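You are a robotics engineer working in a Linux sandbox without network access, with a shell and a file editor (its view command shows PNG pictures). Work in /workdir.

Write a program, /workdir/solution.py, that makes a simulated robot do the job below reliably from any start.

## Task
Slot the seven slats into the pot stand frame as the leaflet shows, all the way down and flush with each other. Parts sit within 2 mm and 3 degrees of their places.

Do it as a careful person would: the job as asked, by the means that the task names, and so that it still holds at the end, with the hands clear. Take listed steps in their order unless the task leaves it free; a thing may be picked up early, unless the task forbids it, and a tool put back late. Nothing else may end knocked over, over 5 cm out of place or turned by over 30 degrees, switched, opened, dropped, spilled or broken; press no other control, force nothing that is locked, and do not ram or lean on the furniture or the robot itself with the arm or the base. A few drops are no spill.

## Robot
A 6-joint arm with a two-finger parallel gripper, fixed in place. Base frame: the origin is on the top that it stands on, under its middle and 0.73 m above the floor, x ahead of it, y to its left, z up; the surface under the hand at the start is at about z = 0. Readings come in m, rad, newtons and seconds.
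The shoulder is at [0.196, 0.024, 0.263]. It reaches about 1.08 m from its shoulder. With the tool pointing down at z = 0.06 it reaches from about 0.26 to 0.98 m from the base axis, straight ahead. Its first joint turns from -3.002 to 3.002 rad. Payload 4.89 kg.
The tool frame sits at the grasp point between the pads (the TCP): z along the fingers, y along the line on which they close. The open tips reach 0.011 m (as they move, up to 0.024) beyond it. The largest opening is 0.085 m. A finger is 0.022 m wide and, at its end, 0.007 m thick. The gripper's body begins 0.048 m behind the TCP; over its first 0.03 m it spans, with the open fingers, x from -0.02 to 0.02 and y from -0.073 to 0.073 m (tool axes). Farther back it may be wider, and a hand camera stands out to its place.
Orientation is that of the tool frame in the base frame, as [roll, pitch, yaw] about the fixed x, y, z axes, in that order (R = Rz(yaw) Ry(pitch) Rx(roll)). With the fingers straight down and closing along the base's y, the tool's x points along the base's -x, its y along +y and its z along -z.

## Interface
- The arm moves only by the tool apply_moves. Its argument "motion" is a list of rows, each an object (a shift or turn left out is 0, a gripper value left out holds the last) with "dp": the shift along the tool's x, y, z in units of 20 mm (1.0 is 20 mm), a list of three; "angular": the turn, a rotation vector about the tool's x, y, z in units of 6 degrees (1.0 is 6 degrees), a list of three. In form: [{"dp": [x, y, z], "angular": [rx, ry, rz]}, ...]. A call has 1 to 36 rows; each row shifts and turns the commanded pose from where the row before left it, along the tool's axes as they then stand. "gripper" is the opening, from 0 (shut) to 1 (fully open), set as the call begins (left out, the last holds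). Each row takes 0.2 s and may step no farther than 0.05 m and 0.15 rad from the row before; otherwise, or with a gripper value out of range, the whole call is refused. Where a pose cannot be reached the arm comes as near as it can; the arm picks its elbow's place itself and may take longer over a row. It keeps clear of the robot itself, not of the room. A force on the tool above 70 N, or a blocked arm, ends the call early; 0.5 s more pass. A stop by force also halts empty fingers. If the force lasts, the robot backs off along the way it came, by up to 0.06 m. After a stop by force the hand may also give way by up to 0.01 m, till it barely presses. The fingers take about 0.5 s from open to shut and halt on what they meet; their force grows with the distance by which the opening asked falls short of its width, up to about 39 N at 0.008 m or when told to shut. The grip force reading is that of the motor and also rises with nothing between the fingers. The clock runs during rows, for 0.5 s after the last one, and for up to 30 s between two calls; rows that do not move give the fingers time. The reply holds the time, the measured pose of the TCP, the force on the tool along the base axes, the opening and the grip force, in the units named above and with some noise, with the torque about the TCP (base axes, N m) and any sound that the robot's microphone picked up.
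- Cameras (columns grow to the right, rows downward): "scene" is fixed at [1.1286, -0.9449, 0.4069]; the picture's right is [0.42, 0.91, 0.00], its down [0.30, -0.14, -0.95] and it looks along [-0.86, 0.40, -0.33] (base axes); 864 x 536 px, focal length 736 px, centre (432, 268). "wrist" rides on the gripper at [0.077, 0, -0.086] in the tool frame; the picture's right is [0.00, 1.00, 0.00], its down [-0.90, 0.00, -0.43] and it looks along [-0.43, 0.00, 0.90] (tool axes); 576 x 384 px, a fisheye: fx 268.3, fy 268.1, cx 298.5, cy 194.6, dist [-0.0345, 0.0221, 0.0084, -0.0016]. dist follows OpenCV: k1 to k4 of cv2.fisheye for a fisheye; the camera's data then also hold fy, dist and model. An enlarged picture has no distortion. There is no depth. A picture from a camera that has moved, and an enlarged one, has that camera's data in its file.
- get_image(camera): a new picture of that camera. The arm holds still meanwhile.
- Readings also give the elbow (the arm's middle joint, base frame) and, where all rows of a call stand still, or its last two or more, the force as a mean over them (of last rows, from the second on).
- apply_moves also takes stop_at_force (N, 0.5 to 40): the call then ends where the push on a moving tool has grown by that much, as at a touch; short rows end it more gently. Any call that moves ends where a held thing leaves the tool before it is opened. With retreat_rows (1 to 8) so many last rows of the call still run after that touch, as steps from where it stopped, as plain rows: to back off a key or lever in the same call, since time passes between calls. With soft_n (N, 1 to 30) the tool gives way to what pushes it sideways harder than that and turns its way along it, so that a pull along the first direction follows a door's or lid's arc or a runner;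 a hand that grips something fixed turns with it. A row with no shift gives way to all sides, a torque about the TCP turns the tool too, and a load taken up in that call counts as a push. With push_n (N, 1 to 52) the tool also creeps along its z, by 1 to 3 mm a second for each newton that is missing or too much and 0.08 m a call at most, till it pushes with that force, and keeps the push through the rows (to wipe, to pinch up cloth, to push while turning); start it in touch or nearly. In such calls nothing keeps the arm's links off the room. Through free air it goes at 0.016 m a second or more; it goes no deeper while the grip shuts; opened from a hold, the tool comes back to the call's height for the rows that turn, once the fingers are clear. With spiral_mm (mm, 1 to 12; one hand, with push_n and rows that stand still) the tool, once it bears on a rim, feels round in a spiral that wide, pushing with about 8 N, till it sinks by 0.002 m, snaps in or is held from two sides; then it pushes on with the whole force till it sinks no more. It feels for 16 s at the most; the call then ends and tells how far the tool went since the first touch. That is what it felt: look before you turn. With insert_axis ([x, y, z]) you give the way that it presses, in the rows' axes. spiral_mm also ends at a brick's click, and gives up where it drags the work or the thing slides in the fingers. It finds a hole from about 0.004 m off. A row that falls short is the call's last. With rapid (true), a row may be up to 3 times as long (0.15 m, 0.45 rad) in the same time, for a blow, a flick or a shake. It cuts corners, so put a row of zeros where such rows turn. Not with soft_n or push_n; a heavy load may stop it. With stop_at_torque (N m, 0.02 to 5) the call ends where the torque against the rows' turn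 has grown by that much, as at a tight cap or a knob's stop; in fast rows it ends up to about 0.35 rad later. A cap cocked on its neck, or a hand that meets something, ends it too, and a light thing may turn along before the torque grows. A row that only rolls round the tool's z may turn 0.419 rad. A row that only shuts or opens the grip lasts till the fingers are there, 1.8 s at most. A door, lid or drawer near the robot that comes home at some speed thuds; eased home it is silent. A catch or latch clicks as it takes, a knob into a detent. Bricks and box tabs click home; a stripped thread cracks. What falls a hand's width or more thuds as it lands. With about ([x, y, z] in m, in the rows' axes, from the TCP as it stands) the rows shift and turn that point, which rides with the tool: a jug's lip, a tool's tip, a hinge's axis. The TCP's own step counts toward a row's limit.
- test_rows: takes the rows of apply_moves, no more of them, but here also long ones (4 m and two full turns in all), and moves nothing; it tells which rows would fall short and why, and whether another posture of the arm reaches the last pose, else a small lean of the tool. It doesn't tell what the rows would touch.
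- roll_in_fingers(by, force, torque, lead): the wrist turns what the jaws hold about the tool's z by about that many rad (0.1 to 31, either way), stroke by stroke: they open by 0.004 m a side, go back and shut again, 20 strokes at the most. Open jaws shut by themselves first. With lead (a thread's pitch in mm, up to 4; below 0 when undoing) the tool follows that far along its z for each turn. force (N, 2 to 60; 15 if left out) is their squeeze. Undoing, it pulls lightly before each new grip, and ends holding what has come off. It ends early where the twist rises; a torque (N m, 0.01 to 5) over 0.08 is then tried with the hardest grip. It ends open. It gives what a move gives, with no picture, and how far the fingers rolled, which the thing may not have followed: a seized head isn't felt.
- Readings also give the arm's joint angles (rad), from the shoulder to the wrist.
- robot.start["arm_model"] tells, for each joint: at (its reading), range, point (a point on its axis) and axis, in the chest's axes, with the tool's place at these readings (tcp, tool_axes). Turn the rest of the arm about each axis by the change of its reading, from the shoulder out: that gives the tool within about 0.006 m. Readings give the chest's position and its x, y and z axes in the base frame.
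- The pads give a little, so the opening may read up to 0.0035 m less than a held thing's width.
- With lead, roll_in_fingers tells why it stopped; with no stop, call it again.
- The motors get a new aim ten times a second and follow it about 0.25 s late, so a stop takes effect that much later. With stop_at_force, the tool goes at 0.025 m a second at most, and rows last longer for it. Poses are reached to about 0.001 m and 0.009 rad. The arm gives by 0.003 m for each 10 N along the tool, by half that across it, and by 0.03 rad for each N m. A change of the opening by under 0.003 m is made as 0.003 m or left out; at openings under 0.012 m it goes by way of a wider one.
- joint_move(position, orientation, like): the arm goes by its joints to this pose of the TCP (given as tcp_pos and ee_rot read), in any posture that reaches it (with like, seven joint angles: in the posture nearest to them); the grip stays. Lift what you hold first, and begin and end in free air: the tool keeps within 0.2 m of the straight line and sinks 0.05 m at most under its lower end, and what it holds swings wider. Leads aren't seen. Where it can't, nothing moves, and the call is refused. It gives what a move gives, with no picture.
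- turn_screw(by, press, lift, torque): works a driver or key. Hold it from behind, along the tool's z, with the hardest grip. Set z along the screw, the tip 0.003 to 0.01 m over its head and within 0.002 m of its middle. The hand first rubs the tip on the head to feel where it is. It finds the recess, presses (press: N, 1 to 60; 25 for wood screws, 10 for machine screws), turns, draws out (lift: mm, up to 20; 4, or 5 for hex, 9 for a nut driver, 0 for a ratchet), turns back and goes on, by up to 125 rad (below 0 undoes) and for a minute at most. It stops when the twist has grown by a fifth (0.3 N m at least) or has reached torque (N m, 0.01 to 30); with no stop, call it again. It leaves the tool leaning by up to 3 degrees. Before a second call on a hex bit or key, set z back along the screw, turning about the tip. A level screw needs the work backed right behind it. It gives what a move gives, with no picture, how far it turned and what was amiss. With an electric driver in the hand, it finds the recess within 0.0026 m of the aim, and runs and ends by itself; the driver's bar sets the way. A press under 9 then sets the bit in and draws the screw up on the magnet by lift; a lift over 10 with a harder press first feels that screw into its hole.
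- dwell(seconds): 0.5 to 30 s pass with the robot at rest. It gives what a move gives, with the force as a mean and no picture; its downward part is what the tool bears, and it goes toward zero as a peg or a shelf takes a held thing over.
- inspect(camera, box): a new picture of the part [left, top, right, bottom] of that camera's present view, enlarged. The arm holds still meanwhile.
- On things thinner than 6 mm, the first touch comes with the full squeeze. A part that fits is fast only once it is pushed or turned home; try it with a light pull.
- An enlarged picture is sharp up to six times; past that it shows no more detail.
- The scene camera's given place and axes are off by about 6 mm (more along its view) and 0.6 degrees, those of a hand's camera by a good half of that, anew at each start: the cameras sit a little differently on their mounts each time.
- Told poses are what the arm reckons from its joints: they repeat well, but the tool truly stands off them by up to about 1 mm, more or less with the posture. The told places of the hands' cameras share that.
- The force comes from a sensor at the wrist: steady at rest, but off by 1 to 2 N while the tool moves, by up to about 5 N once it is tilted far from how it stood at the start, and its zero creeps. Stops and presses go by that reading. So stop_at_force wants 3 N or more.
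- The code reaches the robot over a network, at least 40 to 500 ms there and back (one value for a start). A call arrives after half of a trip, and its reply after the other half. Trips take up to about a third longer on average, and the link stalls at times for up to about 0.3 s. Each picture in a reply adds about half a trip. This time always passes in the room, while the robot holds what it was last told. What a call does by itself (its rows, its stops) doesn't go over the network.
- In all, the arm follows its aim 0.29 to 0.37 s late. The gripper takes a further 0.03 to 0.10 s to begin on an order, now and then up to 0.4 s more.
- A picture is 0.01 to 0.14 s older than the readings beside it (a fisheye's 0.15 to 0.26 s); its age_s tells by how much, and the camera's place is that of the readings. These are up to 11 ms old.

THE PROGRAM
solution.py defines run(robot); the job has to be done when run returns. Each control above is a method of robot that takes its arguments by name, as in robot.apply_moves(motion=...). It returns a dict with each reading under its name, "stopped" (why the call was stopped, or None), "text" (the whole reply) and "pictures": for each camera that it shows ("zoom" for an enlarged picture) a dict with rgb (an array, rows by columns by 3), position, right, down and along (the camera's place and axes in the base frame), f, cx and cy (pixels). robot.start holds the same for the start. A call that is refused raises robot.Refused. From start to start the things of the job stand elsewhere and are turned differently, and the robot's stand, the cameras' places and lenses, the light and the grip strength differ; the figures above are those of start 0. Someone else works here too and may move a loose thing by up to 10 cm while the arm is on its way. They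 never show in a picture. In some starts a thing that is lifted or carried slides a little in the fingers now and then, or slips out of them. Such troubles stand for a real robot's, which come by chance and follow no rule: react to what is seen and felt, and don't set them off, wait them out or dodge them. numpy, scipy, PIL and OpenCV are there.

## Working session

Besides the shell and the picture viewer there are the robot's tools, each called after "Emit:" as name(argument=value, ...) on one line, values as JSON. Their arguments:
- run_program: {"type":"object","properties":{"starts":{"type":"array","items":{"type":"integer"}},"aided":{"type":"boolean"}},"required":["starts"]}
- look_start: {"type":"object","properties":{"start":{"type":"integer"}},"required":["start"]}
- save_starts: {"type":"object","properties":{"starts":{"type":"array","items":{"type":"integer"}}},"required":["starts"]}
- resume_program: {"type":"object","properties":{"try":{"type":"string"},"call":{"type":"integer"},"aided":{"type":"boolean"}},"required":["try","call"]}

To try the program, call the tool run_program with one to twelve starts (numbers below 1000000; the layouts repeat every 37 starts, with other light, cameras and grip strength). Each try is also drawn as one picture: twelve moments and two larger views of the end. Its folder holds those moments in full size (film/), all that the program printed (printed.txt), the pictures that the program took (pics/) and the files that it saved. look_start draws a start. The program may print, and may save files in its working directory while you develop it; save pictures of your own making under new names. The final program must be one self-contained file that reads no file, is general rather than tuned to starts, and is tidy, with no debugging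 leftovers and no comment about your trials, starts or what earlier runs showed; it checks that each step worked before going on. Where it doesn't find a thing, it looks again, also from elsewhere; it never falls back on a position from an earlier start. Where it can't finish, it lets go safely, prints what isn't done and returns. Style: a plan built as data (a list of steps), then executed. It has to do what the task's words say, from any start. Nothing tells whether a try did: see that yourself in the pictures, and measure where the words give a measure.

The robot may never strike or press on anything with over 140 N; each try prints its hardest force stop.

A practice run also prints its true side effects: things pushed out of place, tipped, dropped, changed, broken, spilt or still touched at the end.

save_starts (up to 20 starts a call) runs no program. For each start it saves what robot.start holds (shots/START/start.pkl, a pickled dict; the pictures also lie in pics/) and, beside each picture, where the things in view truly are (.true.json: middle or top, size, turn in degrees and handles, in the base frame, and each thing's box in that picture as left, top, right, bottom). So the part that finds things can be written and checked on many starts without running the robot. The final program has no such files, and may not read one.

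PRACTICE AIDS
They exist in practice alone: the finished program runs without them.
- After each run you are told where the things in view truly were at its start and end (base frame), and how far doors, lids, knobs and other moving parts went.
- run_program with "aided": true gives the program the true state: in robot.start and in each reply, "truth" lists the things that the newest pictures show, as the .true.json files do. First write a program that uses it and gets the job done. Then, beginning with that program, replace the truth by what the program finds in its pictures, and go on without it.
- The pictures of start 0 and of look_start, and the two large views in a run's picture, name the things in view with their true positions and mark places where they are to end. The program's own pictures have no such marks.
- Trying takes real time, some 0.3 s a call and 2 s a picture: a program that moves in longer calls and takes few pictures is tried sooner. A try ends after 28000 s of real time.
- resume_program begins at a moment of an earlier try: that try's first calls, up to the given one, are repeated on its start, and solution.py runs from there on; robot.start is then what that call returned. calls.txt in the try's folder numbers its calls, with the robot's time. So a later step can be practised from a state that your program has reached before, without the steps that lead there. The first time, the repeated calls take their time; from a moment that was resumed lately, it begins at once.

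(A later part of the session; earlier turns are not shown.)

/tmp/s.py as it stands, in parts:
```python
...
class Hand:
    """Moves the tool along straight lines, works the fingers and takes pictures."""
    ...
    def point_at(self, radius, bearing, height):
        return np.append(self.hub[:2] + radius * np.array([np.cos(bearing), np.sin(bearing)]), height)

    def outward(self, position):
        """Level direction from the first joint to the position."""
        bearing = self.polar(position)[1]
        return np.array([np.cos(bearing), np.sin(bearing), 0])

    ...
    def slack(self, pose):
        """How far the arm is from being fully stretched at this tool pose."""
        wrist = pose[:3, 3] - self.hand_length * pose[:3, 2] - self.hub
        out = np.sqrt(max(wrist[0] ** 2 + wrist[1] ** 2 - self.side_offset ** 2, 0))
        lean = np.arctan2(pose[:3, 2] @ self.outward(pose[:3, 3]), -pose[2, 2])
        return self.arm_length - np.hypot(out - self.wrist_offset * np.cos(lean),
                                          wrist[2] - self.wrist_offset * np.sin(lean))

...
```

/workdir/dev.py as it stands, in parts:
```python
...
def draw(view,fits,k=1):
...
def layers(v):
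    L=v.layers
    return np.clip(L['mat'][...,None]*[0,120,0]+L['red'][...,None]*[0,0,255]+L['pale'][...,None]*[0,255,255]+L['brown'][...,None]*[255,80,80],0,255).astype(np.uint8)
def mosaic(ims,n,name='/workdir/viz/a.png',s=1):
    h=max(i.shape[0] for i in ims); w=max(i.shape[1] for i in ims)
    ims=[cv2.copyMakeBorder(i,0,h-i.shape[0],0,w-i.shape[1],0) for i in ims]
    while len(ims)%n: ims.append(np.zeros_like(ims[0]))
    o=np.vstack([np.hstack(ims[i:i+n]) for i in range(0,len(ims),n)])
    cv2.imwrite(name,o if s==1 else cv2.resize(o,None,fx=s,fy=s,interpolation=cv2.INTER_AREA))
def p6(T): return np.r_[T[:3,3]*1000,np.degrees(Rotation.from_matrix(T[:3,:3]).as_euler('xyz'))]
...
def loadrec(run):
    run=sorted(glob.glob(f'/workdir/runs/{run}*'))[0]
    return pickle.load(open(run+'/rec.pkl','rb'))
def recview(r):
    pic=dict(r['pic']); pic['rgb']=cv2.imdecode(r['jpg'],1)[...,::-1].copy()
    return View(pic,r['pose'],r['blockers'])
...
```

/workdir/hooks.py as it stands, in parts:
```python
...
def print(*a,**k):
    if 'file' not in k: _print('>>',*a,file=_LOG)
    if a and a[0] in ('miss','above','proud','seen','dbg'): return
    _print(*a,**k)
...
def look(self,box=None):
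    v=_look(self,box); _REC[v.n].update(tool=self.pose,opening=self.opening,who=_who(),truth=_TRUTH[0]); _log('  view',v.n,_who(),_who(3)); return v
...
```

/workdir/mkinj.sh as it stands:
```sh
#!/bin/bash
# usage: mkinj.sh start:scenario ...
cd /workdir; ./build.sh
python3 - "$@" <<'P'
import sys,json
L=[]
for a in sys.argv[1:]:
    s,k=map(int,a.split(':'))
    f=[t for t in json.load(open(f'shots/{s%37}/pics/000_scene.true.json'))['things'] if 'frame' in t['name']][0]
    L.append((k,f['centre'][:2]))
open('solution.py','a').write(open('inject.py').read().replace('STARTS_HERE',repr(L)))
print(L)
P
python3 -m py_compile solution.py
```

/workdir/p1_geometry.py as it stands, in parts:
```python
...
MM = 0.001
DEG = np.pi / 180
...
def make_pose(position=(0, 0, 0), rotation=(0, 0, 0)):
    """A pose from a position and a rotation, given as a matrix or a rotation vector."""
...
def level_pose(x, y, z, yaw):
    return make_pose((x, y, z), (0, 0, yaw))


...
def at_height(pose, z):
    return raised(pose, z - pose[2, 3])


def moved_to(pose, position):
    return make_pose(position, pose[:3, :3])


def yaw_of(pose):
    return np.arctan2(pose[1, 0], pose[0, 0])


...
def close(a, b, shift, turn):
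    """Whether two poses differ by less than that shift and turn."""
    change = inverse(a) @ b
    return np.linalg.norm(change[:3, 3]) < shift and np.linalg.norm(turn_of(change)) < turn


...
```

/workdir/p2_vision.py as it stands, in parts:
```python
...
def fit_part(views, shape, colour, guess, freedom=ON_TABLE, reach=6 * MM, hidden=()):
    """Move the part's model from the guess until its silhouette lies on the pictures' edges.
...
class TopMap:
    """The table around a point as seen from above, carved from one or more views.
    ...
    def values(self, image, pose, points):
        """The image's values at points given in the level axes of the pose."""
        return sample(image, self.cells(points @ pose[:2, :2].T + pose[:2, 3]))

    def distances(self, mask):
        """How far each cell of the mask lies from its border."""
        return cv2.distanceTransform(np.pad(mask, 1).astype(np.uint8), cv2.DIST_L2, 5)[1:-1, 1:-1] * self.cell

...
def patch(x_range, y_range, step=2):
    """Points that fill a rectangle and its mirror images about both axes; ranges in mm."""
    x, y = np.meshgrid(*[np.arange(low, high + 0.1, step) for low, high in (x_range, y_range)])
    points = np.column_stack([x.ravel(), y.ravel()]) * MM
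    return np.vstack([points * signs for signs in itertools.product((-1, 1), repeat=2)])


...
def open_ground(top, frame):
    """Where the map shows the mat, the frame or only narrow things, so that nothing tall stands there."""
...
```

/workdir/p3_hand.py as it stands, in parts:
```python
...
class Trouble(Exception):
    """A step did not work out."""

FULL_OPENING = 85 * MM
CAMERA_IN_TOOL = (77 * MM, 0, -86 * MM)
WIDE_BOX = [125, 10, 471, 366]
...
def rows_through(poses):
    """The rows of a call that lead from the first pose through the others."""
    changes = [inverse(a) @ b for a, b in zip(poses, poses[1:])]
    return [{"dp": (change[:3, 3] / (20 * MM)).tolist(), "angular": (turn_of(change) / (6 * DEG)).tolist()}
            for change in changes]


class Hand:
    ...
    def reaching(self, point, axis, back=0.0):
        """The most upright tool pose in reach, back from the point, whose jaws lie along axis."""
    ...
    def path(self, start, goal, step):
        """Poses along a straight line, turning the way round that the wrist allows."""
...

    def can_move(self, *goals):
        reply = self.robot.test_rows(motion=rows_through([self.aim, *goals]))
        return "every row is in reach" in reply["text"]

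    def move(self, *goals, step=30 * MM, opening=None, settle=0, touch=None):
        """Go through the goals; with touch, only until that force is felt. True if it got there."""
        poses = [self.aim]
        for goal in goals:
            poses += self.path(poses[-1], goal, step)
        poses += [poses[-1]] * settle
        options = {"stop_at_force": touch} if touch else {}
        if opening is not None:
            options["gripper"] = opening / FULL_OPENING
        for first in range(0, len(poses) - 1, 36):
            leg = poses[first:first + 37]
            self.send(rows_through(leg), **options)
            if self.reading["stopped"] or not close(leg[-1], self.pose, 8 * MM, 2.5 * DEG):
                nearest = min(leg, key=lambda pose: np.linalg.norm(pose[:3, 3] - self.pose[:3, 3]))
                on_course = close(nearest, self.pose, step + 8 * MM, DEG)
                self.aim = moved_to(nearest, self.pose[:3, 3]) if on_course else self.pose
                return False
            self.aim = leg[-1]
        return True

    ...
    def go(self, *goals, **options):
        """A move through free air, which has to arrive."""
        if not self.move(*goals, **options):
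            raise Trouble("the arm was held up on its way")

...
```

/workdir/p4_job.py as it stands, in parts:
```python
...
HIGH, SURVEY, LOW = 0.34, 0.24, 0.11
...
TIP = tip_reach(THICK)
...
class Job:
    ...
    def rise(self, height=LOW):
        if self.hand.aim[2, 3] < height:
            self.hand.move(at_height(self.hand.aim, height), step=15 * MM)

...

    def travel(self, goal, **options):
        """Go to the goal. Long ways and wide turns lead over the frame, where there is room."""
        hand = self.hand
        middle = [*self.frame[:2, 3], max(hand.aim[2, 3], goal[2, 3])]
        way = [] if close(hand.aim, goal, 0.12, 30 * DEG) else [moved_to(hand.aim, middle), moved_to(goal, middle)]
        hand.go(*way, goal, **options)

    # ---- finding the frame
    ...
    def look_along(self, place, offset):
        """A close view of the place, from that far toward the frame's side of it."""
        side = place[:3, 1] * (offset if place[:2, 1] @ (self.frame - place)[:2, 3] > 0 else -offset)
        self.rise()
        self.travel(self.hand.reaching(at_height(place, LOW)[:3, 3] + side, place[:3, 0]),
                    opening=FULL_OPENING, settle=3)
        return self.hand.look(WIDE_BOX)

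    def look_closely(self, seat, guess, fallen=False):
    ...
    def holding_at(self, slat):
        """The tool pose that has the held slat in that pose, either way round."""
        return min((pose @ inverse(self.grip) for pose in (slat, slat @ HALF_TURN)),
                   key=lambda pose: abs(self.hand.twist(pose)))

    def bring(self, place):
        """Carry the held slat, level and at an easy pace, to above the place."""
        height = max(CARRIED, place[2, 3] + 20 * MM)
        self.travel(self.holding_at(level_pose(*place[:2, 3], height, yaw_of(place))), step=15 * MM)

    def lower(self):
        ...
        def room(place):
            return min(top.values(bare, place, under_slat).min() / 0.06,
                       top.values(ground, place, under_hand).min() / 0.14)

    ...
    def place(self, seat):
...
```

```bash
cd /workdir && python3 - <<'P'
def sub(f,a,b):
    s=open(f).read(); assert s.count(a)==1,(f,a,s.count(a)); open(f,'w').write(s.replace(a,b))
sub('p3_hand.py','''    def can_move(self, *goals):
        reply = self.robot.test_rows(motion=rows_through([self.aim, *goals]))
        return "every row is in reach" in reply["text"]
''','''    def path_through(self, goals, step):
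        poses = [self.aim]
        for goal in goals:
            poses += self.path(poses[-1], goal, step)
        return poses

    def can_move(self, *goals):
        start, *way = self.path_through(goals, 0.1)
        stride = len(way) // MOST_ROWS + 1
        reply = self.robot.test_rows(motion=rows_through([start, *way[::-stride][::-1]]))
        return "every row is in reach" in reply["text"]
''')
sub('p3_hand.py','''        poses = [self.aim]
        for goal in goals:
            poses += self.path(poses[-1], goal, step)
        poses += [poses[-1]] * settle
''','''        poses = self.path_through(goals, step)
        poses += [poses[-1]] * settle
''')
sub('p3_hand.py','''        for first in range(0, len(poses) - 1, 36):
            leg = poses[first:first + 37]
''','''        for first in range(0, len(poses) - 1, MOST_ROWS):
            leg = poses[first:first + MOST_ROWS + 1]
''')
sub('p3_hand.py','''FULL_OPENING = 85 * MM
''','''MOST_ROWS = 36
FULL_OPENING = 85 * MM
''')
sub('p4_job.py','''    def travel(self, goal, **options):
        """Go to the goal. Long ways and wide turns lead over the frame, where there is room."""
        hand = self.hand
        middle = [*self.frame[:2, 3], max(hand.aim[2, 3], goal[2, 3])]
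        way = [] if close(hand.aim, goal, 0.12, 30 * DEG) else [moved_to(hand.aim, middle), moved_to(goal, middle)]
        hand.go(*way, goal, **options)
''','''    def route(self, goal):
        """The way to the goal. Long ways and wide turns lead over the frame, where there is room."""
        aim = self.hand.aim
        middle = [*self.frame[:2, 3], max(aim[2, 3], goal[2, 3])]
        return [goal] if close(aim, goal, 0.12, 30 * DEG) else [moved_to(aim, middle), moved_to(goal, middle), goal]
''')
sub('p4_job.py','''        """A close view of the place, from that far toward the frame's side of it."""
        side = place[:3, 1] * (offset if place[:2, 1] @ (self.frame - place)[:2, 3] > 0 else -offset)
        self.rise()
        self.travel(self.hand.reaching(at_height(place, LOW)[:3, 3] + side, place[:3, 0]),
                    opening=FULL_OPENING, settle=3)
        return self.hand.look(WIDE_BOX)
''','''        """A close view of the place, from that far toward the frame's side of it, or else the other side."""
        hand = self.hand
        side = place[:3, 1] * (offset if place[:2, 1] @ (self.frame - place)[:2, 3] > 0 else -offset)
        self.rise()
        for shift in (side, -side):
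            way = self.route(hand.reaching(at_height(place, LOW)[:3, 3] + shift, place[:3, 0]))
            if hand.can_move(*way):
                hand.go(*way, opening=FULL_OPENING, settle=3)
                return hand.look(WIDE_BOX)
        raise Trouble("a slat lies out of reach")
''')
sub('p4_job.py','''        self.travel(self.holding_at(level_pose(*place[:2, 3], height, yaw_of(place))), step=15 * MM)
''','''        goal = self.holding_at(level_pose(*place[:2, 3], height, yaw_of(place)))
        self.hand.go(*self.route(goal), step=15 * MM)
''')
P
grep -n "travel" p*_*.py hooks.py inject.py; ./mkinj.sh 3:0 17:1 13:2 16:3
```

```text
1462 solution.py
[(0, [0.197, -0.713]), (1, [0.24, -0.665]), (2, [0.381, -0.733]), (3, [0.335, -0.625])]
```

Emit:
run_program(starts=[3,17,13,16], aided=true)

```text
start 3: the program ran to its end; ended at 888 s after 447 calls; force stops 0; side effects: none; picture: runs/028_start3/film.png
truly, at the start (base frame, m): pot stand frame middle [0.197, -0.713, 0.01], turned 133.0 degrees; long pale slat middle [0.504, -0.7, 0.01], turned 177.0 degrees; long red slat middle [0.395, -0.85, 0.01], turned -133.0 degrees; long pale slat middle [0.408, -0.528, 0.01], turned 153.0 degrees; short red slat middle [0.106, -0.517, 0.01], turned 61.0 degrees; short pale slat middle [0.158, -0.556, 0.01], turned -120.0 degrees; short pale slat middle [0.27, -0.561, 0.01], turned -117.0 degrees; short red slat middle [0.345, -0.618, 0.01], turned -112.0 degrees; blue network plug middle [0.075, -0.326, 0.007], turned -135.0 degrees
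truly, at the end (base frame, m): pot stand frame middle [0.198, -0.713, 0.01], turned 133.0 degrees; long pale slat middle [0.225, -0.688, 0.018], turned 133.0 degrees; long red slat middle [0.198, -0.713, 0.018], turned -47.0 degrees; long pale slat middle [0.171, -0.737, 0.018], turned 133.0 degrees; short red slat middle [0.235, -0.753, 0.018], turned 43.0 degrees; short pale slat middle [0.186, -0.7, 0.018], turned -137.0 degrees; short pale slat middle [0.21, -0.726, 0.018], turned -137.0 degrees; short red slat middle [0.161, -0.673, 0.018], turned -137.0 degrees; pot stand leaflet middle [0.042, -0.858, 0.133], turned 136.0 degrees; yellow network plug middle [-0.007, -0.422, 0.007], turned -135.0 degrees
truly, parts that move: alarm switch slides from 0 (shut) to 16 (open) mm: 0 at the start, 0 to 0 on the way, 0 at the end; safe three key slides from 0 (shut) to 2 (open) mm: -0 at the start, -0 to -0 on the way, -0 at the end; safe two key slides from 0 (shut) to 2 (open) mm: -0 at the start, -0 to -0 on the way, -0 at the end
slot in the long red slat: injected drop
slot in the first long pale slat: injected drop
slot in the first short pale slat: injected drop
slot in the first short red slat: injected drop
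All seven slats are in the frame, pressed home and flush.

start 17: the program ran to its end; ended at 827 s after 401 calls; force stops 0; side effects: none; picture: runs/028_start17/film.png
truly, at the start (base frame, m): pot stand frame middle [0.24, -0.665, 0.01], turned 135.0 degrees; long pale slat middle [0.464, -0.686, 0.01], turned 47.0 degrees; long red slat middle [0.432, -0.555, 0.01], turned 59.0 degrees; long pale slat middle [0.344, -0.836, 0.01], turned -140.0 degrees; short red slat middle [0.171, -0.476, 0.01], turned 124.0 degrees; short pale slat middle [0.045, -0.561, 0.01], turned 20.0 degrees; short pale slat middle [0.302, -0.433, 0.01], turned -10.0 degrees; short red slat middle [0.326, -0.776, 0.01], turned -117.0 degrees; blue network plug middle [0.075, -0.326, 0.007], turned -135.0 degrees; yellow network plug middle [-0.008, -0.422, 0.007], turned -135.0 degrees; black round plug middle [-0.031, -0.281, 0.007], turned -135.0 degrees
truly, at the end (base frame, m): pot stand frame middle [0.24, -0.665, 0.01], turned 135.0 degrees; long pale slat middle [0.215, -0.691, 0.018], turned 135.0 degrees; long red slat middle [0.24, -0.665, 0.018], turned 135.0 degrees; long pale slat middle [0.266, -0.64, 0.018], turned -45.0 degrees; short red slat middle [0.202, -0.627, 0.018], turned 45.0 degrees; short pale slat middle [0.253, -0.678, 0.018], turned 45.0 degrees; short pale slat middle [0.227, -0.652, 0.018], turned -135.0 degrees; short red slat middle [0.278, -0.703, 0.018], turned -135.0 degrees; pot stand leaflet middle [0.079, -0.86, 0.133], turned 132.0 degrees; yellow network plug middle [-0.008, -0.422, 0.007], turned -135.0 degrees; blue network plug middle [0.075, -0.326, 0.007], turned -135.0 degrees
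slot in the long red slat: injected drop
slot in the second long pale slat: injected drop
slot in the second short pale slat: the arm was held up on its way
slot in the second short red slat: the slat slipped out of the fingers
All seven slats are in the frame, pressed home and flush.

start 13: the program ran to its end; ended at 669 s after 292 calls; force stops 0; side effects: none; picture: runs/028_start13/film.png
truly, at the start (base frame, m): pot stand frame middle [0.381, -0.733, 0.01], turned 140.0 degrees; long pale slat middle [0.547, -0.851, 0.01], turned 45.0 degrees; long red slat middle [0.48, -0.819, 0.01], turned -130.0 degrees; long pale slat middle [0.552, -0.901, 0.01], turned -142.0 degrees; short red slat middle [0.186, -0.614, 0.01], turned 137.0 degrees; short pale slat middle [0.431, -0.547, 0.01], turned -33.0 degrees; short pale slat middle [0.299, -0.552, 0.01], turned -54.0 degrees; short red slat middle [0.553, -0.67, 0.01], turned -165.0 degrees; blue network plug middle [0.216, -0.397, 0.007], turned -135.0 degrees; black round plug middle [0.111, -0.351, 0.007], turned -135.0 degrees; white usb plug middle [0.053, -0.353, 0.007], turned -135.0 degrees; yellow network plug middle [0.134, -0.493, 0.007], turned -135.0 degrees
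truly, at the end (base frame, m): pot stand frame middle [0.381, -0.733, 0.01], turned 140.0 degrees; long pale slat middle [0.358, -0.76, 0.018], turned 140.0 degrees; long red slat middle [0.381, -0.733, 0.018], turned -40.0 degrees; long pale slat middle [0.622, -0.903, 0.01], turned -141.0 degrees; short red slat middle [0.186, -0.614, 0.01], turned 137.0 degrees; short pale slat middle [0.431, -0.547, 0.01], turned -33.0 degrees; short pale slat middle [0.296, -0.549, 0.01], turned -55.0 degrees; short red slat middle [0.553, -0.67, 0.01], turned -165.0 degrees; pot stand leaflet middle [0.232, -0.933, 0.133], turned 143.0 degrees; yellow network plug middle [0.134, -0.493, 0.007], turned -135.0 degrees; blue network plug middle [0.216, -0.397, 0.007], turned -135.0 degrees
slot in the long red slat: injected drop
slot in the first long pale slat: injected drop
slot in the second long pale slat: the slat is no longer where it was
slot in the second long pale slat: no such slat was found
slot in the second long pale slat: no such slat was found
slot in the second long pale slat: no such slat was found
slot in the second long pale slat: no such slat was found
slot in the second long pale slat: no such slat was found
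Not done: slot in the second long pale slat; slot in the first short pale slat; slot in the second short pale slat; slot in the first short red slat; slot in the second short red slat; check the finished stand

start 16: the program ran to its end; ended at 902 s after 435 calls; force stops 0; side effects: none; picture: runs/028_start16/film.png
truly, at the start (base frame, m): pot stand frame middle [0.335, -0.625, 0.01], turned 133.0 degrees; long pale slat middle [0.475, -0.537, 0.01], turned -19.0 degrees; long red slat middle [0.385, -0.748, 0.01], turned 47.0 degrees; long pale slat middle [0.444, -0.818, 0.01], turned 6.0 degrees; short red slat middle [0.124, -0.649, 0.01], turned -40.0 degrees; short pale slat middle [0.232, -0.539, 0.01], turned -139.0 degrees; short pale slat middle [0.193, -0.482, 0.01], turned 39.0 degrees; short red slat middle [0.056, -0.551, 0.01], turned 68.0 degrees; yellow network plug middle [0.063, -0.422, 0.007], turned -135.0 degrees; blue network plug middle [0.145, -0.326, 0.007], turned -135.0 degrees; black round plug middle [0.04, -0.281, 0.007], turned -135.0 degrees; white usb plug middle [-0.018, -0.282, 0.007], turned -135.0 degrees; wiring chart middle [-0.3, -0.455, 0.133], turned 135.0 degrees
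truly, at the end (base frame, m): pot stand frame middle [0.335, -0.625, 0.01], turned 133.0 degrees; long pale slat middle [0.309, -0.65, 0.018], turned -47.0 degrees; long red slat middle [0.335, -0.626, 0.018], turned 133.0 degrees; long pale slat middle [0.361, -0.601, 0.018], turned -47.0 degrees; short red slat middle [0.298, -0.586, 0.018], turned -137.0 degrees; short pale slat middle [0.347, -0.639, 0.018], turned -137.0 degrees; short pale slat middle [0.323, -0.612, 0.018], turned 43.0 degrees; short red slat middle [0.372, -0.665, 0.018], turned 43.0 degrees; pot stand leaflet middle [0.146, -0.873, 0.133], turned 140.0 degrees; yellow network plug middle [0.063, -0.422, 0.007], turned -135.0 degrees; blue network plug middle [0.145, -0.326, 0.007], turned -135.0 degrees
slot in the long red slat: injected drop
slot in the second long pale slat: injected drop
slot in the second short pale slat: injected drop
slot in the second short red slat: injected drop
All seven slats are in the frame, pressed home and flush.
```

```bash
cd /workdir && n=$(grep -n "no longer where" runs/028_start13/log.txt | head -1| cut -d: -f1); sed -n "$((n-14)),+110p" runs/028_start13/log.txt | grep -v "<lambda>\|<listcomp>\|rise z\|test every" | cut -c1-230
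```

```text
    fit fit_loose_slat long pale sup 0.73 [1.   1.   0.57 0.83] n 139 at [ 551.97 -900.63   10.24  180.      0.     38.2 ] chg [ 4.6   0.98 -0.24  0.    0.    1.8 ]
    fit fit_loose_slat long pale sup 0.48 [0.   1.   0.8  0.02] n 125 at [ 552.22 -900.71    5.62  -90.      0.     38.21] chg [ 4.74  0.38 -1.2   0.    1.79  0.  ]
= -> look_closely [ 552.01 -900.75   10.      0.      0.     38.22]
= grasp_points Seat(size='long', colour='pale', offset=-0.036000000000000004) [ 552.01 -900.75   10.      0.      0.     38.22] 
= -> grasp_points [  0. -36.  36. -71.  71.]
= pick Seat(size='long', colour='pale', offset=-0.036000000000000004) [ 552.01 -900.75   10.      0.      0.     38.22] 0.0 
  #169 331.5 pick z=54.8 lean=26 err [-0.28 -0.75 -0.04  0.07 -0.3   0.33] F [-0.3, 0.9, 0.6] M [-0.11, -0.02, -0.01] w 25.2  
      TRUE long pale slat [622, -903, 10] -141.0 0 [0.0, 0.02]
  view 39 pick g
    fit pick long pale sup 0.00 [0. 0. 0. 0.] n 0 at [ 552.01 -900.75   10.      0.      0.     38.22] chg [0. 0. 0. 0. 0. 0.]
>> slot in the second long pale slat: the slat is no longer where it was
  #172 335.5 withdraw z=109.1 lean=0 err [-0.07 -1.04  0.9  -0.21  0.06  0.24] F [-0.1, 0.4, -0.7] M [-0.06, -0.02, 0.0] w 85.2  
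  #175 342.4 spot_frame z=239.3 lean=0 err [ 0.5   0.2   0.7  -0.32 -0.06  0.2 ] F [0.1, 0.4, -0.5] M [-0.05, 0.0, -0.01] w 85.2  
  view 40 spot_frame find_frame
    fit spot_frame frame brown sup 1.00 [1. 1. 1. 1.] n 153 at [ 382.08 -732.5     9.59    0.      0.    139.69] chg [ 0.01 -0.43 -0.41  0.    0.   -0.31]
  #177 347.6 survey z=239.3 lean=0 err [-0.28  0.01  0.7  -0.21 -0.    0.5 ] F [-0.3, 0.5, -0.3] M [-0.05, -0.03, -0.01] w 85.2  
  view 41 survey take_stock
  #179 352.2 survey z=239.4 lean=0 err [-0.02 -0.21  0.6  -0.03 -0.11  0.23] F [-0.3, 0.3, -0.3] M [-0.04, -0.04, 0.0] w 85.2  
  view 42 survey take_stock
  #181 356.9 survey z=239.1 lean=0 err [ 0.19  0.07  0.9  -0.09 -0.23  0.34] F [-0.5, 0.3, 0.1] M [-0.05, -0.08, 0.0] w 85.2  
  view 43 survey take_stock
    places long pale [(0.54, 620, -904, 44), (0.34, 62, -508, 123), (0.28, 48, -554, 88), (0.27, 54, -528, 108), (0.26, 636, -892, 31), (0.25, 62, -422, 135)]
  #184 368.4 survey z=339.6 lean=0 err [-0.49 -0.39  0.4  -0.09  0.11  0.1 ] F [-0.6, 0.4, -0.8] M [-0.05, -0.09, 0.0] w 85.2  
  view 44 survey find_slat
  #186 373.1 survey z=339.6 lean=0 err [ 0.47 -0.32  0.4  -0.32 -0.    0.23] F [-1.2, 0.8, -0.2] M [-0.11, -0.16, -0.01] w 85.2  
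  view 45 survey find_slat
  #188 377.8 survey z=339.2 lean=0 err [ 0.1   0.42  0.8  -0.03 -0.11  0.05] F [0.2, -0.2, 0.0] M [0.04, 0.03, -0.01] w 85.2  
  view 46 survey find_slat
    places long pale [(0.51, 620, -904, 44), (0.32, 66, -504, 127), (0.25, 80, -438, 139), (0.25, 334, -512, 171), (0.24, 54, -522, 112), (0.24, 52, -540, 100)]
    places long pale [(0.48, 616, -900, 36), (0.34, 88, -448, 139), (0.34, 74, -514, 127), (0.27, 340, -522, 171), (0.24, 62, -532, 112), (0.24, 106, -564, 56)]
    places long pale [(0.41, 94, -458, 139), (0.35, 610, -892, 36), (0.31, 80, -520, 127), (0.27, 112, -574, 56), (0.22, 70, -540, 112), (0.22, 702, -904, 135)]
= look_closely Seat(size='long', colour='pale', offset=-0.036000000000000004) [  94.08 -458.5    38.      0.      0.    140.  ] False 
  #191 392.6 look_along z=109.0 lean=0 err [ 0.76  0.71  1.   -0.09  0.29 -0.03] F [0.4, 0.3, 0.1] M [-0.02, 0.05, 0.01] w 85.2  
  view 47 look_along look_closely
    places long pale [(0.29, 70, -504, 132), (0.12, 10, -446, 132), (0.07, 32, -468, 132), (0.06, 74, -522, 123), (0.06, 68, -540, 112), (0.05, 56, -490, 139)]
  #194 395.9 look_along z=108.9 lean=0 err [ 0.37  0.88  1.1  -0.21 -0.11 -0.03] F [-0.6, 0.0, 0.4] M [0.0, -0.09, 0.0] w 85.2  
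  view 48 look_along look_closely
    places long pale [(0.29, 70, -504, 132), (0.13, 16, -446, 135), (0.12, 50, -488, 139), (0.11, 36, -474, 139), (0.08, 68, -540, 112), (0.08, 72, -522, 123)]
    places long pale [(0.25, 56, -494, 135), (0.13, 20, -458, 132), (0.08, 46, -478, 139), (0.06, 60, -530, 112), (0.05, 66, -512, 123), (0.05, 64, -548, 103)]
    places long pale [(0.18, 52, -486, 132), (0.06, 26, -456, 135), (0.06, 40, -472, 135), (0.03, 62, -508, 120), (0.03, 56, -526, 108), (0.02, 158, -510, 19)]
= -> look_closely None
>> slot in the second long pale slat: no such slat was found
  #196 402.5 withdraw z=108.8 lean=0 err [ 0.65  0.06  1.2  -0.21  0.17  0.48] F [-0.4, 1.4, 0.1] M [-0.21, -0.06, 0.0] w 85.2  
  #199 408.5 spot_frame z=238.6 lean=0 err [ 0.27 -0.62  1.4  -0.09  0.11 -0.  ] F [0.6, 0.3, -0.4] M [-0.03, 0.09, -0.01] w 85.2  
  view 49 spot_frame find_frame
    fit spot_frame frame brown sup 1.00 [1. 1. 1. 1.] n 153 at [ 381.46 -732.53    9.42    0.      0.    139.75] chg [ 2.38 -1.88 -0.58  0.    0.   -0.25]
  #201 413.9 survey z=238.5 lean=0 err [-0.06  0.17  1.5  -0.02 -0.    0.06] F [0.2, 0.6, -0.4] M [-0.08, 0.02, -0.01] w 85.2  
  view 50 survey take_stock
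  #203 418.6 survey z=238.5 lean=0 err [ 0.01  0.05  1.5  -0.21  0.   -0.04] F [-0.1, 1.1, 0.4] M [-0.16, -0.02, 0.0] w 85.2  
  view 51 survey take_stock
  #205 423.4 survey z=238.4 lean=0 err [-0.19 -0.02  1.6  -0.02 -0.11  0.01] F [0.1, 0.2, 0.1] M [-0.03, 0.01, 0.0] w 85.2  
  view 52 survey take_stock
    places long pale [(0.55, 619, -904, 44), (0.35, 63, -494, 135), (0.33, 59, -512, 120), (0.3, 635, -892, 31), (0.29, 49, -544, 96), (0.27, 61, -420, 135)]
  #208 435.9 survey z=338.2 lean=0 err [-0.27 -0.42  1.8   0.03  0.    0.  ] F [0.6, 0.3, 0.0] M [-0.04, 0.08, 0.0] w 85.2  
  view 53 survey find_slat
  #210 440.6 survey z=338.1 lean=0 err [ 0.59 -0.03  1.9  -0.21 -0.    0.07] F [-0.1, 0.8, -0.1] M [-0.11, -0.02, 0.0] w 85.2  
  view 54 survey find_slat
  #212 445.3 survey z=338.0 lean=0 err [ 0.    0.35  2.   -0.26 -0.11 -0.11] F [-0.3, 0.7, 0.0] M [-0.09, -0.05, 0.0] w 85.2  
  view 55 survey find_slat
    places long pale [(0.5, 619, -904, 44), (0.31, 67, -506, 127), (0.26, 335, -512, 171), (0.24, 55, -524, 112), (0.21, 675, -874, 24), (0.21, 61, -424, 135)]
    places long pale [(0.47, 617, -898, 36), (0.35, 69, -510, 127), (0.3, 87, -448, 139), (0.27, 339, -522, 171), (0.26, 105, -566, 56), (0.26, 663, -870, 24)]
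    places long pale [(0.4, 611, -890, 36), (0.37, 93, -458, 139), (0.33, 79, -520, 127), (0.28, 111, -574, 56), (0.22, 703, -904, 135), (0.2, 69, -540, 112)]
= look_closely Seat(size='long', colour='pale', offset=-0.036000000000000004) [  93.46 -458.53   38.      0.      0.    140.  ] False 
  #215 460.1 look_along z=108.3 lean=0 err [ 0.76 -0.04  1.7   0.09 -0.23 -0.2 ] F [0.0, 0.2, 0.1] M [-0.02, 0.0, 0.0] w 85.2  
  view 56 look_along look_closely
    places long pale [(0.33, 65, -500, 135), (0.11, 79, -514, 132), (0.09, 15, -446, 135), (0.09, 37, -474, 132), (0.04, 53, -484, 135), (0.04, 71, -544, 112)]
  #218 463.3 look_along z=107.4 lean=0 err [ 0.63 -0.35  2.6   0.09 -0.23 -0.2 ] F [-0.1, 0.2, 0.6] M [-0.03, -0.02, -0.01] w 85.2  
  view 57 look_along look_closely
    places long pale [(0.27, 67, -502, 132), (0.12, 15, -446, 135), (0.11, 53, -490, 139), (0.1, 37, -474, 139), (0.09, 71, -520, 123), (0.06, 69, -542, 112)]
    places long pale [(0.27, 57, -496, 135), (0.11, 21, -458, 132), (0.08, 39, -472, 139), (0.05, 61, -532, 112), (0.04, 65, -550, 103), (0.04, 67, -512, 123)]
    places long pale [(0.18, 51, -486, 132), (0.06, 25, -456, 135), (0.05, 39, -472, 135), (0.03, 55, -518, 112), (0.02, 59, -538, 103), (0.02, 65, -498, 127)]
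= -> look_closely None
>> slot in the second long pale slat: no such slat was found
  #220 469.8 withdraw z=107.9 lean=0 err [ 0.52  0.58  2.1   0.09  0.11 -0.  ] F [0.6, 0.7, 0.1] M [-0.1, 0.08, 0.0] w 85.2  
  #223 475.7 spot_frame z=237.8 lean=0 err [ 0.37 -0.02  2.2   0.21 -0.11  0.01] F [-0.2, 0.4, 0.0] M [-0.06, -0.03, -0.01] w 85.2  
  view 58 spot_frame find_frame
    fit spot_frame frame brown sup 1.00 [1. 1. 1. 1.] n 153 at [ 381.82 -732.45    9.25    0.      0.    139.67] chg [-0.22 -0.29 -0.75  0.    0.   -0.33]
  #225 481.1 survey z=237.8 lean=0 err [-0.62 -0.03  2.2  -0.02  0.29  0.03] F [0.3, 0.5, -0.3] M [-0.07, 0.05, -0.01] w 85.2  
  view 59 survey take_stock
  #227 485.8 survey z=237.9 lean=0 err [ 0.11 -0.62  2.1  -0.21 -0.11  0.04] F [-0.2, -0.1, 0.2] M [0.02, -0.02, -0.01] w 85.2  
  view 60 survey take_stock
  #229 490.5 survey z=237.6 lean=0 err [ 0.38  0.35  2.4  -0.03 -0.11 -0.02] F [-0.2, 0.5, 0.4] M [-0.06, -0.03, 0.0] w 85.2  
  view 61 survey take_stock
    places long pale [(0.53, 619, -902, 44), (0.38, 63, -496, 135), (0.29, 59, -514, 120), (0.27, 49, -552, 91), (0.25, 51, -534, 103), (0.25, 61, -424, 135)]
  #232 502.5 survey z=337.6 lean=0 err [-0.82 -0.23  2.4  -0.09 -0.11 -0.2 ] F [0.4, 0.4, -0.3] M [-0.05, 0.08, -0.01] w 85.2  
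  view 62 survey find_slat
  #234 507.2 survey z=337.4 lean=0 err [ 0.69 -0.7   2.6  -0.21 -0.11  0.09] F [-0.1, -0.8, -0.1] M [0.11, -0.02, 0.0] w 85.2  
  view 63 survey find_slat
  #236 511.9 survey z=337.6 lean=0 err [ 0.34  0.92  2.4   0.03 -0.11 -0.31] F [0.1, 0.0, -0.3] M [-0.01, 0.01, 0.0] w 85.2  
  view 64 survey find_slat
    places long pale [(0.51, 619, -904, 44), (0.31, 63, -510, 123), (0.25, 333, -512, 171), (0.24, 61, -426, 135), (0.22, 49, -554, 88), (0.22, 759, -800, 60)]
    places long pale [(0.5, 617, -898, 36), (0.37, 71, -512, 127), (0.29, 87, -448, 139), (0.27, 337, -522, 171), (0.23, 665, -870, 24), (0.22, 353, -538, 176)]
    places long pale [(0.42, 609, -892, 36), (0.38, 95, -460, 139), (0.36, 81, -524, 127), (0.25, 111, -574, 56), (0.22, 705, -904, 135), (0.21, 63, -554, 100)]
```

```bash
cd /workdir && cat > t33.py <<'P'
from dev import *
R=loadrec('028_start13'); ims=[]
for k in (41,44):
    views=[recview(R[i]) for i in range(k,k+3)]; frame=level_pose(.381,-.733,.01,140*DEG)
    table=TopMap(views,frame[:2,3],0.46,2*MM); g=open_ground(table,frame); about=patch((0,60),(0,30),6)
    print(table.values(g,level_pose(.62,-.904,.01,40*DEG),about).mean())
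    ims+=[layers(table)[::-1],cv2.cvtColor((g*255).astype(np.uint8),cv2.COLOR_GRAY2BGR)[::-1]]
ims+=[draw(recview(R[i]),[]) for i in (41,42,43,39)]
mosaic(ims,4,s=0.8)
P
python3 t33.py
```

```text
0.33294863
0.35859448
```

View /workdir/viz/a.png

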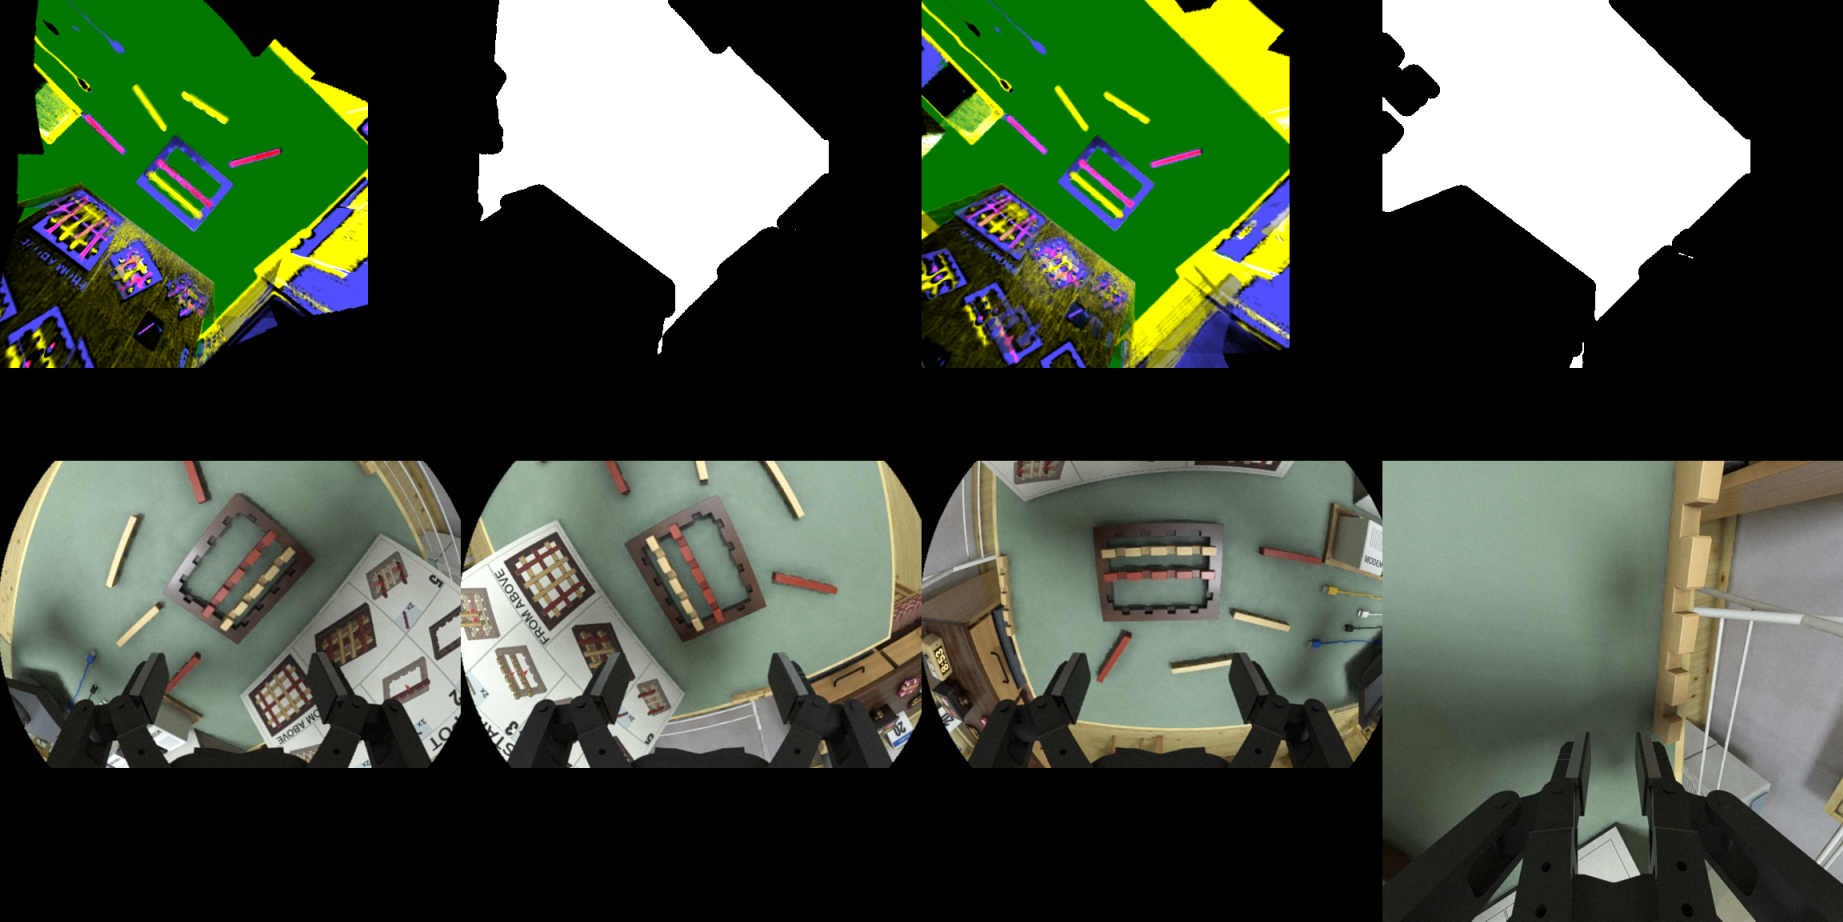

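```bash
cd /workdir && cat > t34.py <<'P'
from dev import *
R=loadrec('028_start13'); v=recview(R[39])
T=level_pose(.622,-.903,.01,39*DEG)
f=fit_part([v],'long','pale',T); print(p6(f.pose),f.support,f.sides)
mosaic([draw(v,[],1.5),draw(v,[('long',f)],1.5)],2)
# distance of slats to the mat's border
done=set()
for d in sorted(glob.glob('runs/0*'))[::-1]:
    s=int(d.split('start')[1])%37
    if s in done or not os.path.exists(d+'/rec.pkl'): continue
    Rr=pickle.load(open(d+'/rec.pkl','rb'))
    ov=[r for r in Rr[:12] if r['who']=='calibrate' and 'dist' in r['pic']]
    if len(ov)!=3: continue
    done.add(s)
    views=[recview(r) for r in ov]; frame=ov[0]['fits'][-1][5]
    Ts=[t for t in json.load(open(f'shots/{s}/pics/000_scene.true.json'))['things'] if 'slat' in t['name']]
    table=TopMap(views,frame[:2,3],0.46,2*MM); g=table.distances((open_ground(table,frame)>0.5)|(table.seen<0.5))
    print(s,[(t['name'][0]+t['name'].split()[1][0],int(1000*table.values(g,level_pose(*t['centre'],t['yaw']*DEG),np.linspace((-.06,0),(.06,0),5)).min())) for t in Ts])
P
python3 t34.py
```

```text
[ 621.52 -903.11    9.91    0.      0.     38.83] 0.6111111111111112 [1.   1.   0.08 0.98]
3 [('lp', 37), ('lr', 50), ('lp', 76), ('sr', 126), ('sp', 139), ('sp', 155), ('sr', 154)]
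17 [('lp', 119), ('lr', 100), ('lp', 58), ('sr', 169), ('sp', 64), ('sp', 130), ('sr', 88)]
16 [('lp', 158), ('lr', 96), ('lp', 52), ('sr', 63), ('sp', 157), ('sp', 105), ('sr', 32)]
13 [('lp', 92), ('lr', 84), ('lp', 46), ('sr', 125), ('sp', 186), ('sp', 230), ('sr', 173)]
5 [('lp', 65), ('lr', 103), ('lp', 103), ('sr', 77), ('sp', 111), ('sp', 158), ('sr', 161)]
27 [('lp', 69), ('lr', 132), ('lp', 58), ('sr', 58), ('sp', 154), ('sp', 92), ('sr', 96)]
14 [('lp', 96), ('lr', 156), ('lp', 34), ('sr', 42), ('sp', 85), ('sp', 103), ('sr', 194)]
9 [('lp', 85), ('lr', 107), ('lp', 47), ('sr', 151), ('sp', 37), ('sp', 106), ('sr', 205)]
19 [('lp', 97), ('lr', 134), ('lp', 52), ('sr', 63), ('sp', 87), ('sp', 155), ('sr', 89)]
36 [('lp', 130), ('lr', 221), ('lp', 33), ('sr', 63), ('sp', 96), ('sp', 134), ('sr', 64)]
34 [('lp', 113), ('lr', 115), ('lp', 50), ('sr', 118), ('sp', 144), ('sp', 141), ('sr', 155)]
33 [('lp', 133), ('lr', 152), ('lp', 68), ('sr', 76), ('sp', 197), ('sp', 77), ('sr', 137)]
25 [('lp', 82), ('lr', 96), ('lp', 141), ('sr', 40), ('sp', 114), ('sp', 94), ('sr', 124)]
23 [('lp', 80), ('lr', 98), ('lp', 59), ('sr', 101), ('sp', 40), ('sp', 58), ('sr', 97)]
22 [('lp', 111), ('lr', 44), ('lp', 59), ('sr', 111), ('sp', 93), ('sp', 108), ('sr', 179)]
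12 [('lp', 126), ('lr', 130), ('lp', 113), ('sr', 76), ('sp', 215), ('sp', 39), ('sr', 150)]
35 [('lp', 135), ('lr', 169), ('lp', 59), ('sr', 113), ('sp', 51), ('sp', 153), ('sr', 19)]
32 [('lp', 81), ('lr', 214), ('lp', 97), ('sr', 183), ('sp', 108), ('sp', 68), ('sr', 203)]
31 [('lp', 113), ('lr', 125), ('lp', 59), ('sr', 98), ('sp', 98), ('sp', 190), ('sr', 115)]
30 [('lp', 50), ('lr', 82), ('lp', 22), ('sr', 138), ('sp', 152), ('sp', 55), ('sr', 191)]
28 [('lp', 76), ('lr', 112), ('lp', 199), ('sr', 64), ('sp', 176), ('sp', 81), ('sr', 145)]
29 [('lp', 65), ('lr', 231), ('lp', 145), ('sr', 94), ('sp', 41), ('sp', 101), ('sr', 30)]
26 [('lp', 114), ('lr', 92), ('lp', 50), ('sr', 34), ('sp', 73), ('sp', 128), ('sr', 43)]
24 [('lp', 101), ('lr', 106), ('lp', 42), ('sr', 110), ('sp', 142), ('sp', 86), ('sr', 215)]
21 [('lp', 89), ('lr', 132), ('lp', 57), ('sr', 102), ('sp', 105), ('sp', 28), ('sr', 173)]
18 [('lp', 109), ('lr', 156), ('lp', 65), ('sr', 43), ('sp', 126), ('sp', 107), ('sr', 117)]
11 [('lp', 94), ('lr', 86), ('lp', 45), ('sr', 156), ('sp', 185), ('sp', 122), ('sr', 74)]
20 [('lp', 62), ('lr', 126), ('lp', 50), ('sr', 84), ('sp', 116), ('sp', 160), ('sr', 118)]
15 [('lp', 105), ('lr', 75), ('lp', 45), ('sr', 151), ('sp', 60), ('sp', 40), ('sr', 172)]
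10 [('lp', 115), ('lr', 104), ('lp', 53), ('sr', 62), ('sp', 72), ('sp', 186), ('sr', 175)]
8 [('lp', 85), ('lr', 61), ('lp', 44), ('sr', 36), ('sp', 52), ('sp', 136), ('sr', 203)]
7 [('lp', 95), ('lr', 67), ('lp', 120), ('sr', 50), ('sp', 113), ('sp', 116), ('sr', 140)]
6 [('lp', 101), ('lr', 135), ('lp', 66), ('sr', 77), ('sp', 70), ('sp', 85), ('sr', 198)]
4 [('lp', 86), ('lr', 48), ('lp', 45), ('sr', 100), ('sp', 160), ('sp', 87), ('sr', 91)]
2 [('lp', 68), ('lr', 118), ('lp', 19), ('sr', 152), ('sp', 161), ('sp', 122), ('sr', 163)]
0 [('lp', 83), ('lr', 143), ('lp', 56), ('sr', 83), ('sp', 78), ('sp', 85), ('sr', 163)]
1 [('lp', 45), ('lr', 101), ('lp', 54), ('sr', 137), ('sp', 69), ('sp', 102), ('sr', 76)]
```

View /workdir/viz/a.png

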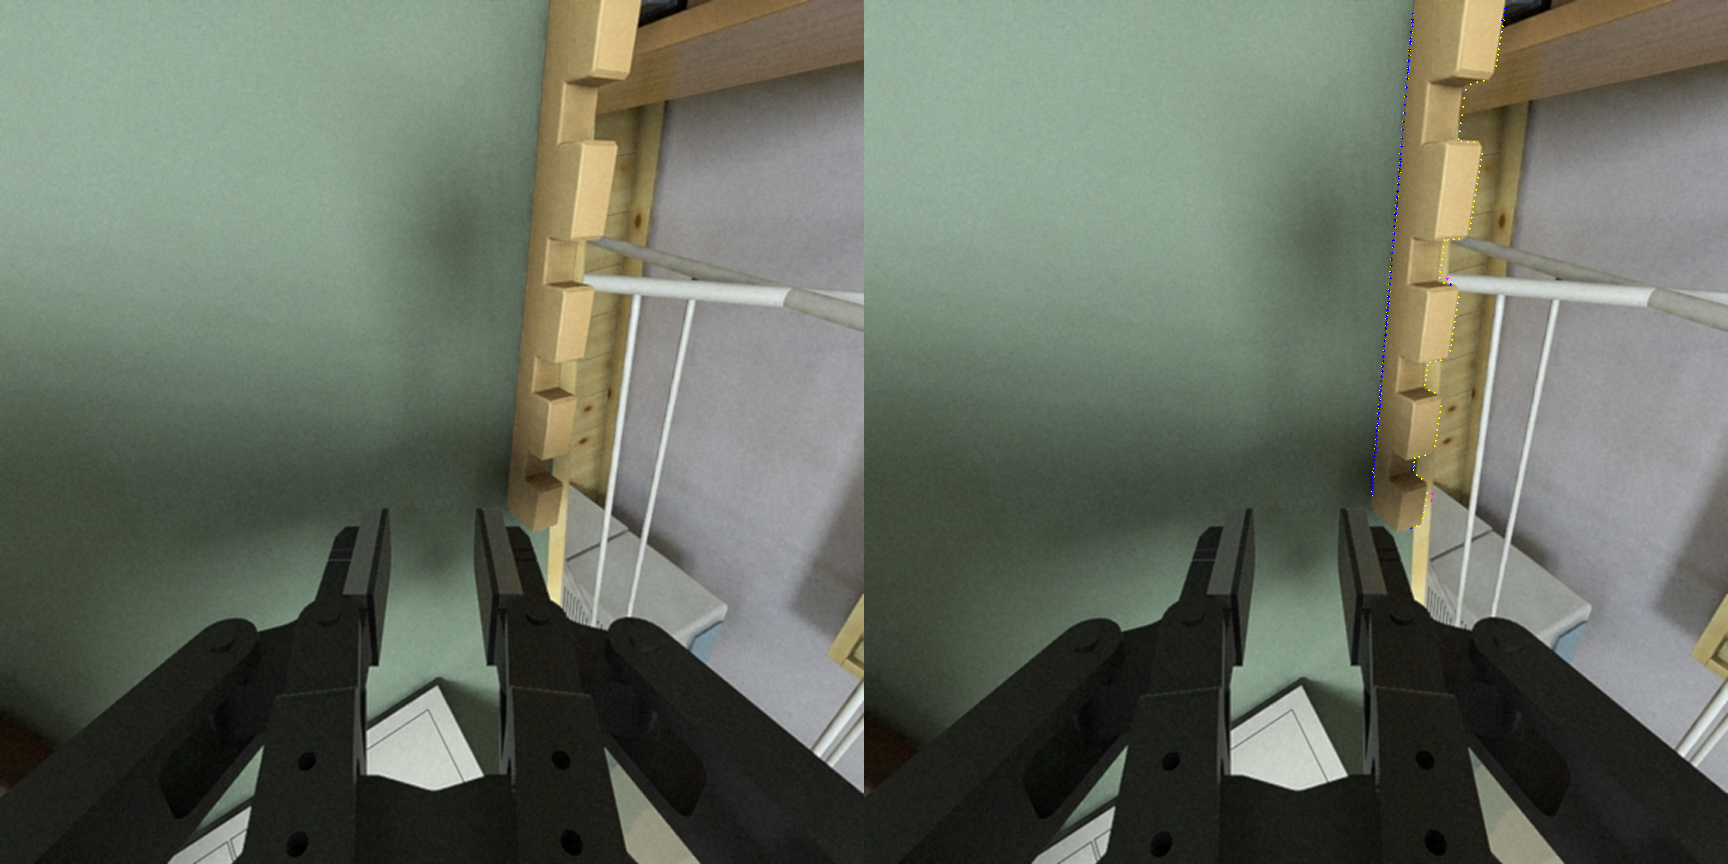

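```bash
cd /workdir && cat > t35.py <<'P'
from dev import *
class Rb: start=pickle.load(open('shots/13/start.pkl','rb'))
h=Hand(Rb)
for z,back in ((0.008,TIP),(LOW,0)):
    out=[]
    for lean in (0,20,30,40,45,50,60):
        for r in np.arange(0.85,1.3,0.002):
            p=h.point_at(r,-1.0,z); o=h.outward(p); zz=o*np.sin(lean*DEG)-np.array([0,0,np.cos(lean*DEG)]); y=np.cross(zz,-o); y/=np.linalg.norm(y)
            if h.slack(make_pose(p-back*zz,np.column_stack([np.cross(y,zz),y,zz])))<3*MM: break
        out.append((lean,round(r,3)))
    print(z,out)
P
python3 t35.py; grep -rh "pick z" runs/02*/log.txt runs/019*/log.txt runs/017*/log.txt | grep -o "lean=[0-9]*" | sort -t= -k2 -n | uniq -c | tail -8
```

```text
0.008 [(0, np.float64(0.924)), (20, np.float64(1.01)), (30, np.float64(1.042)), (40, np.float64(1.064)), (45, np.float64(1.072)), (50, np.float64(1.078)), (60, np.float64(1.08))]
0.11 [(0, np.float64(0.92)), (20, np.float64(1.0)), (30, np.float64(1.032)), (40, np.float64(1.056)), (45, np.float64(1.066)), (50, np.float64(1.072)), (60, np.float64(1.076))]
      4 lean=9
      4 lean=10
      4 lean=12
      4 lean=13
      4 lean=14
      2 lean=24
      1 lean=25
      1 lean=26
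```

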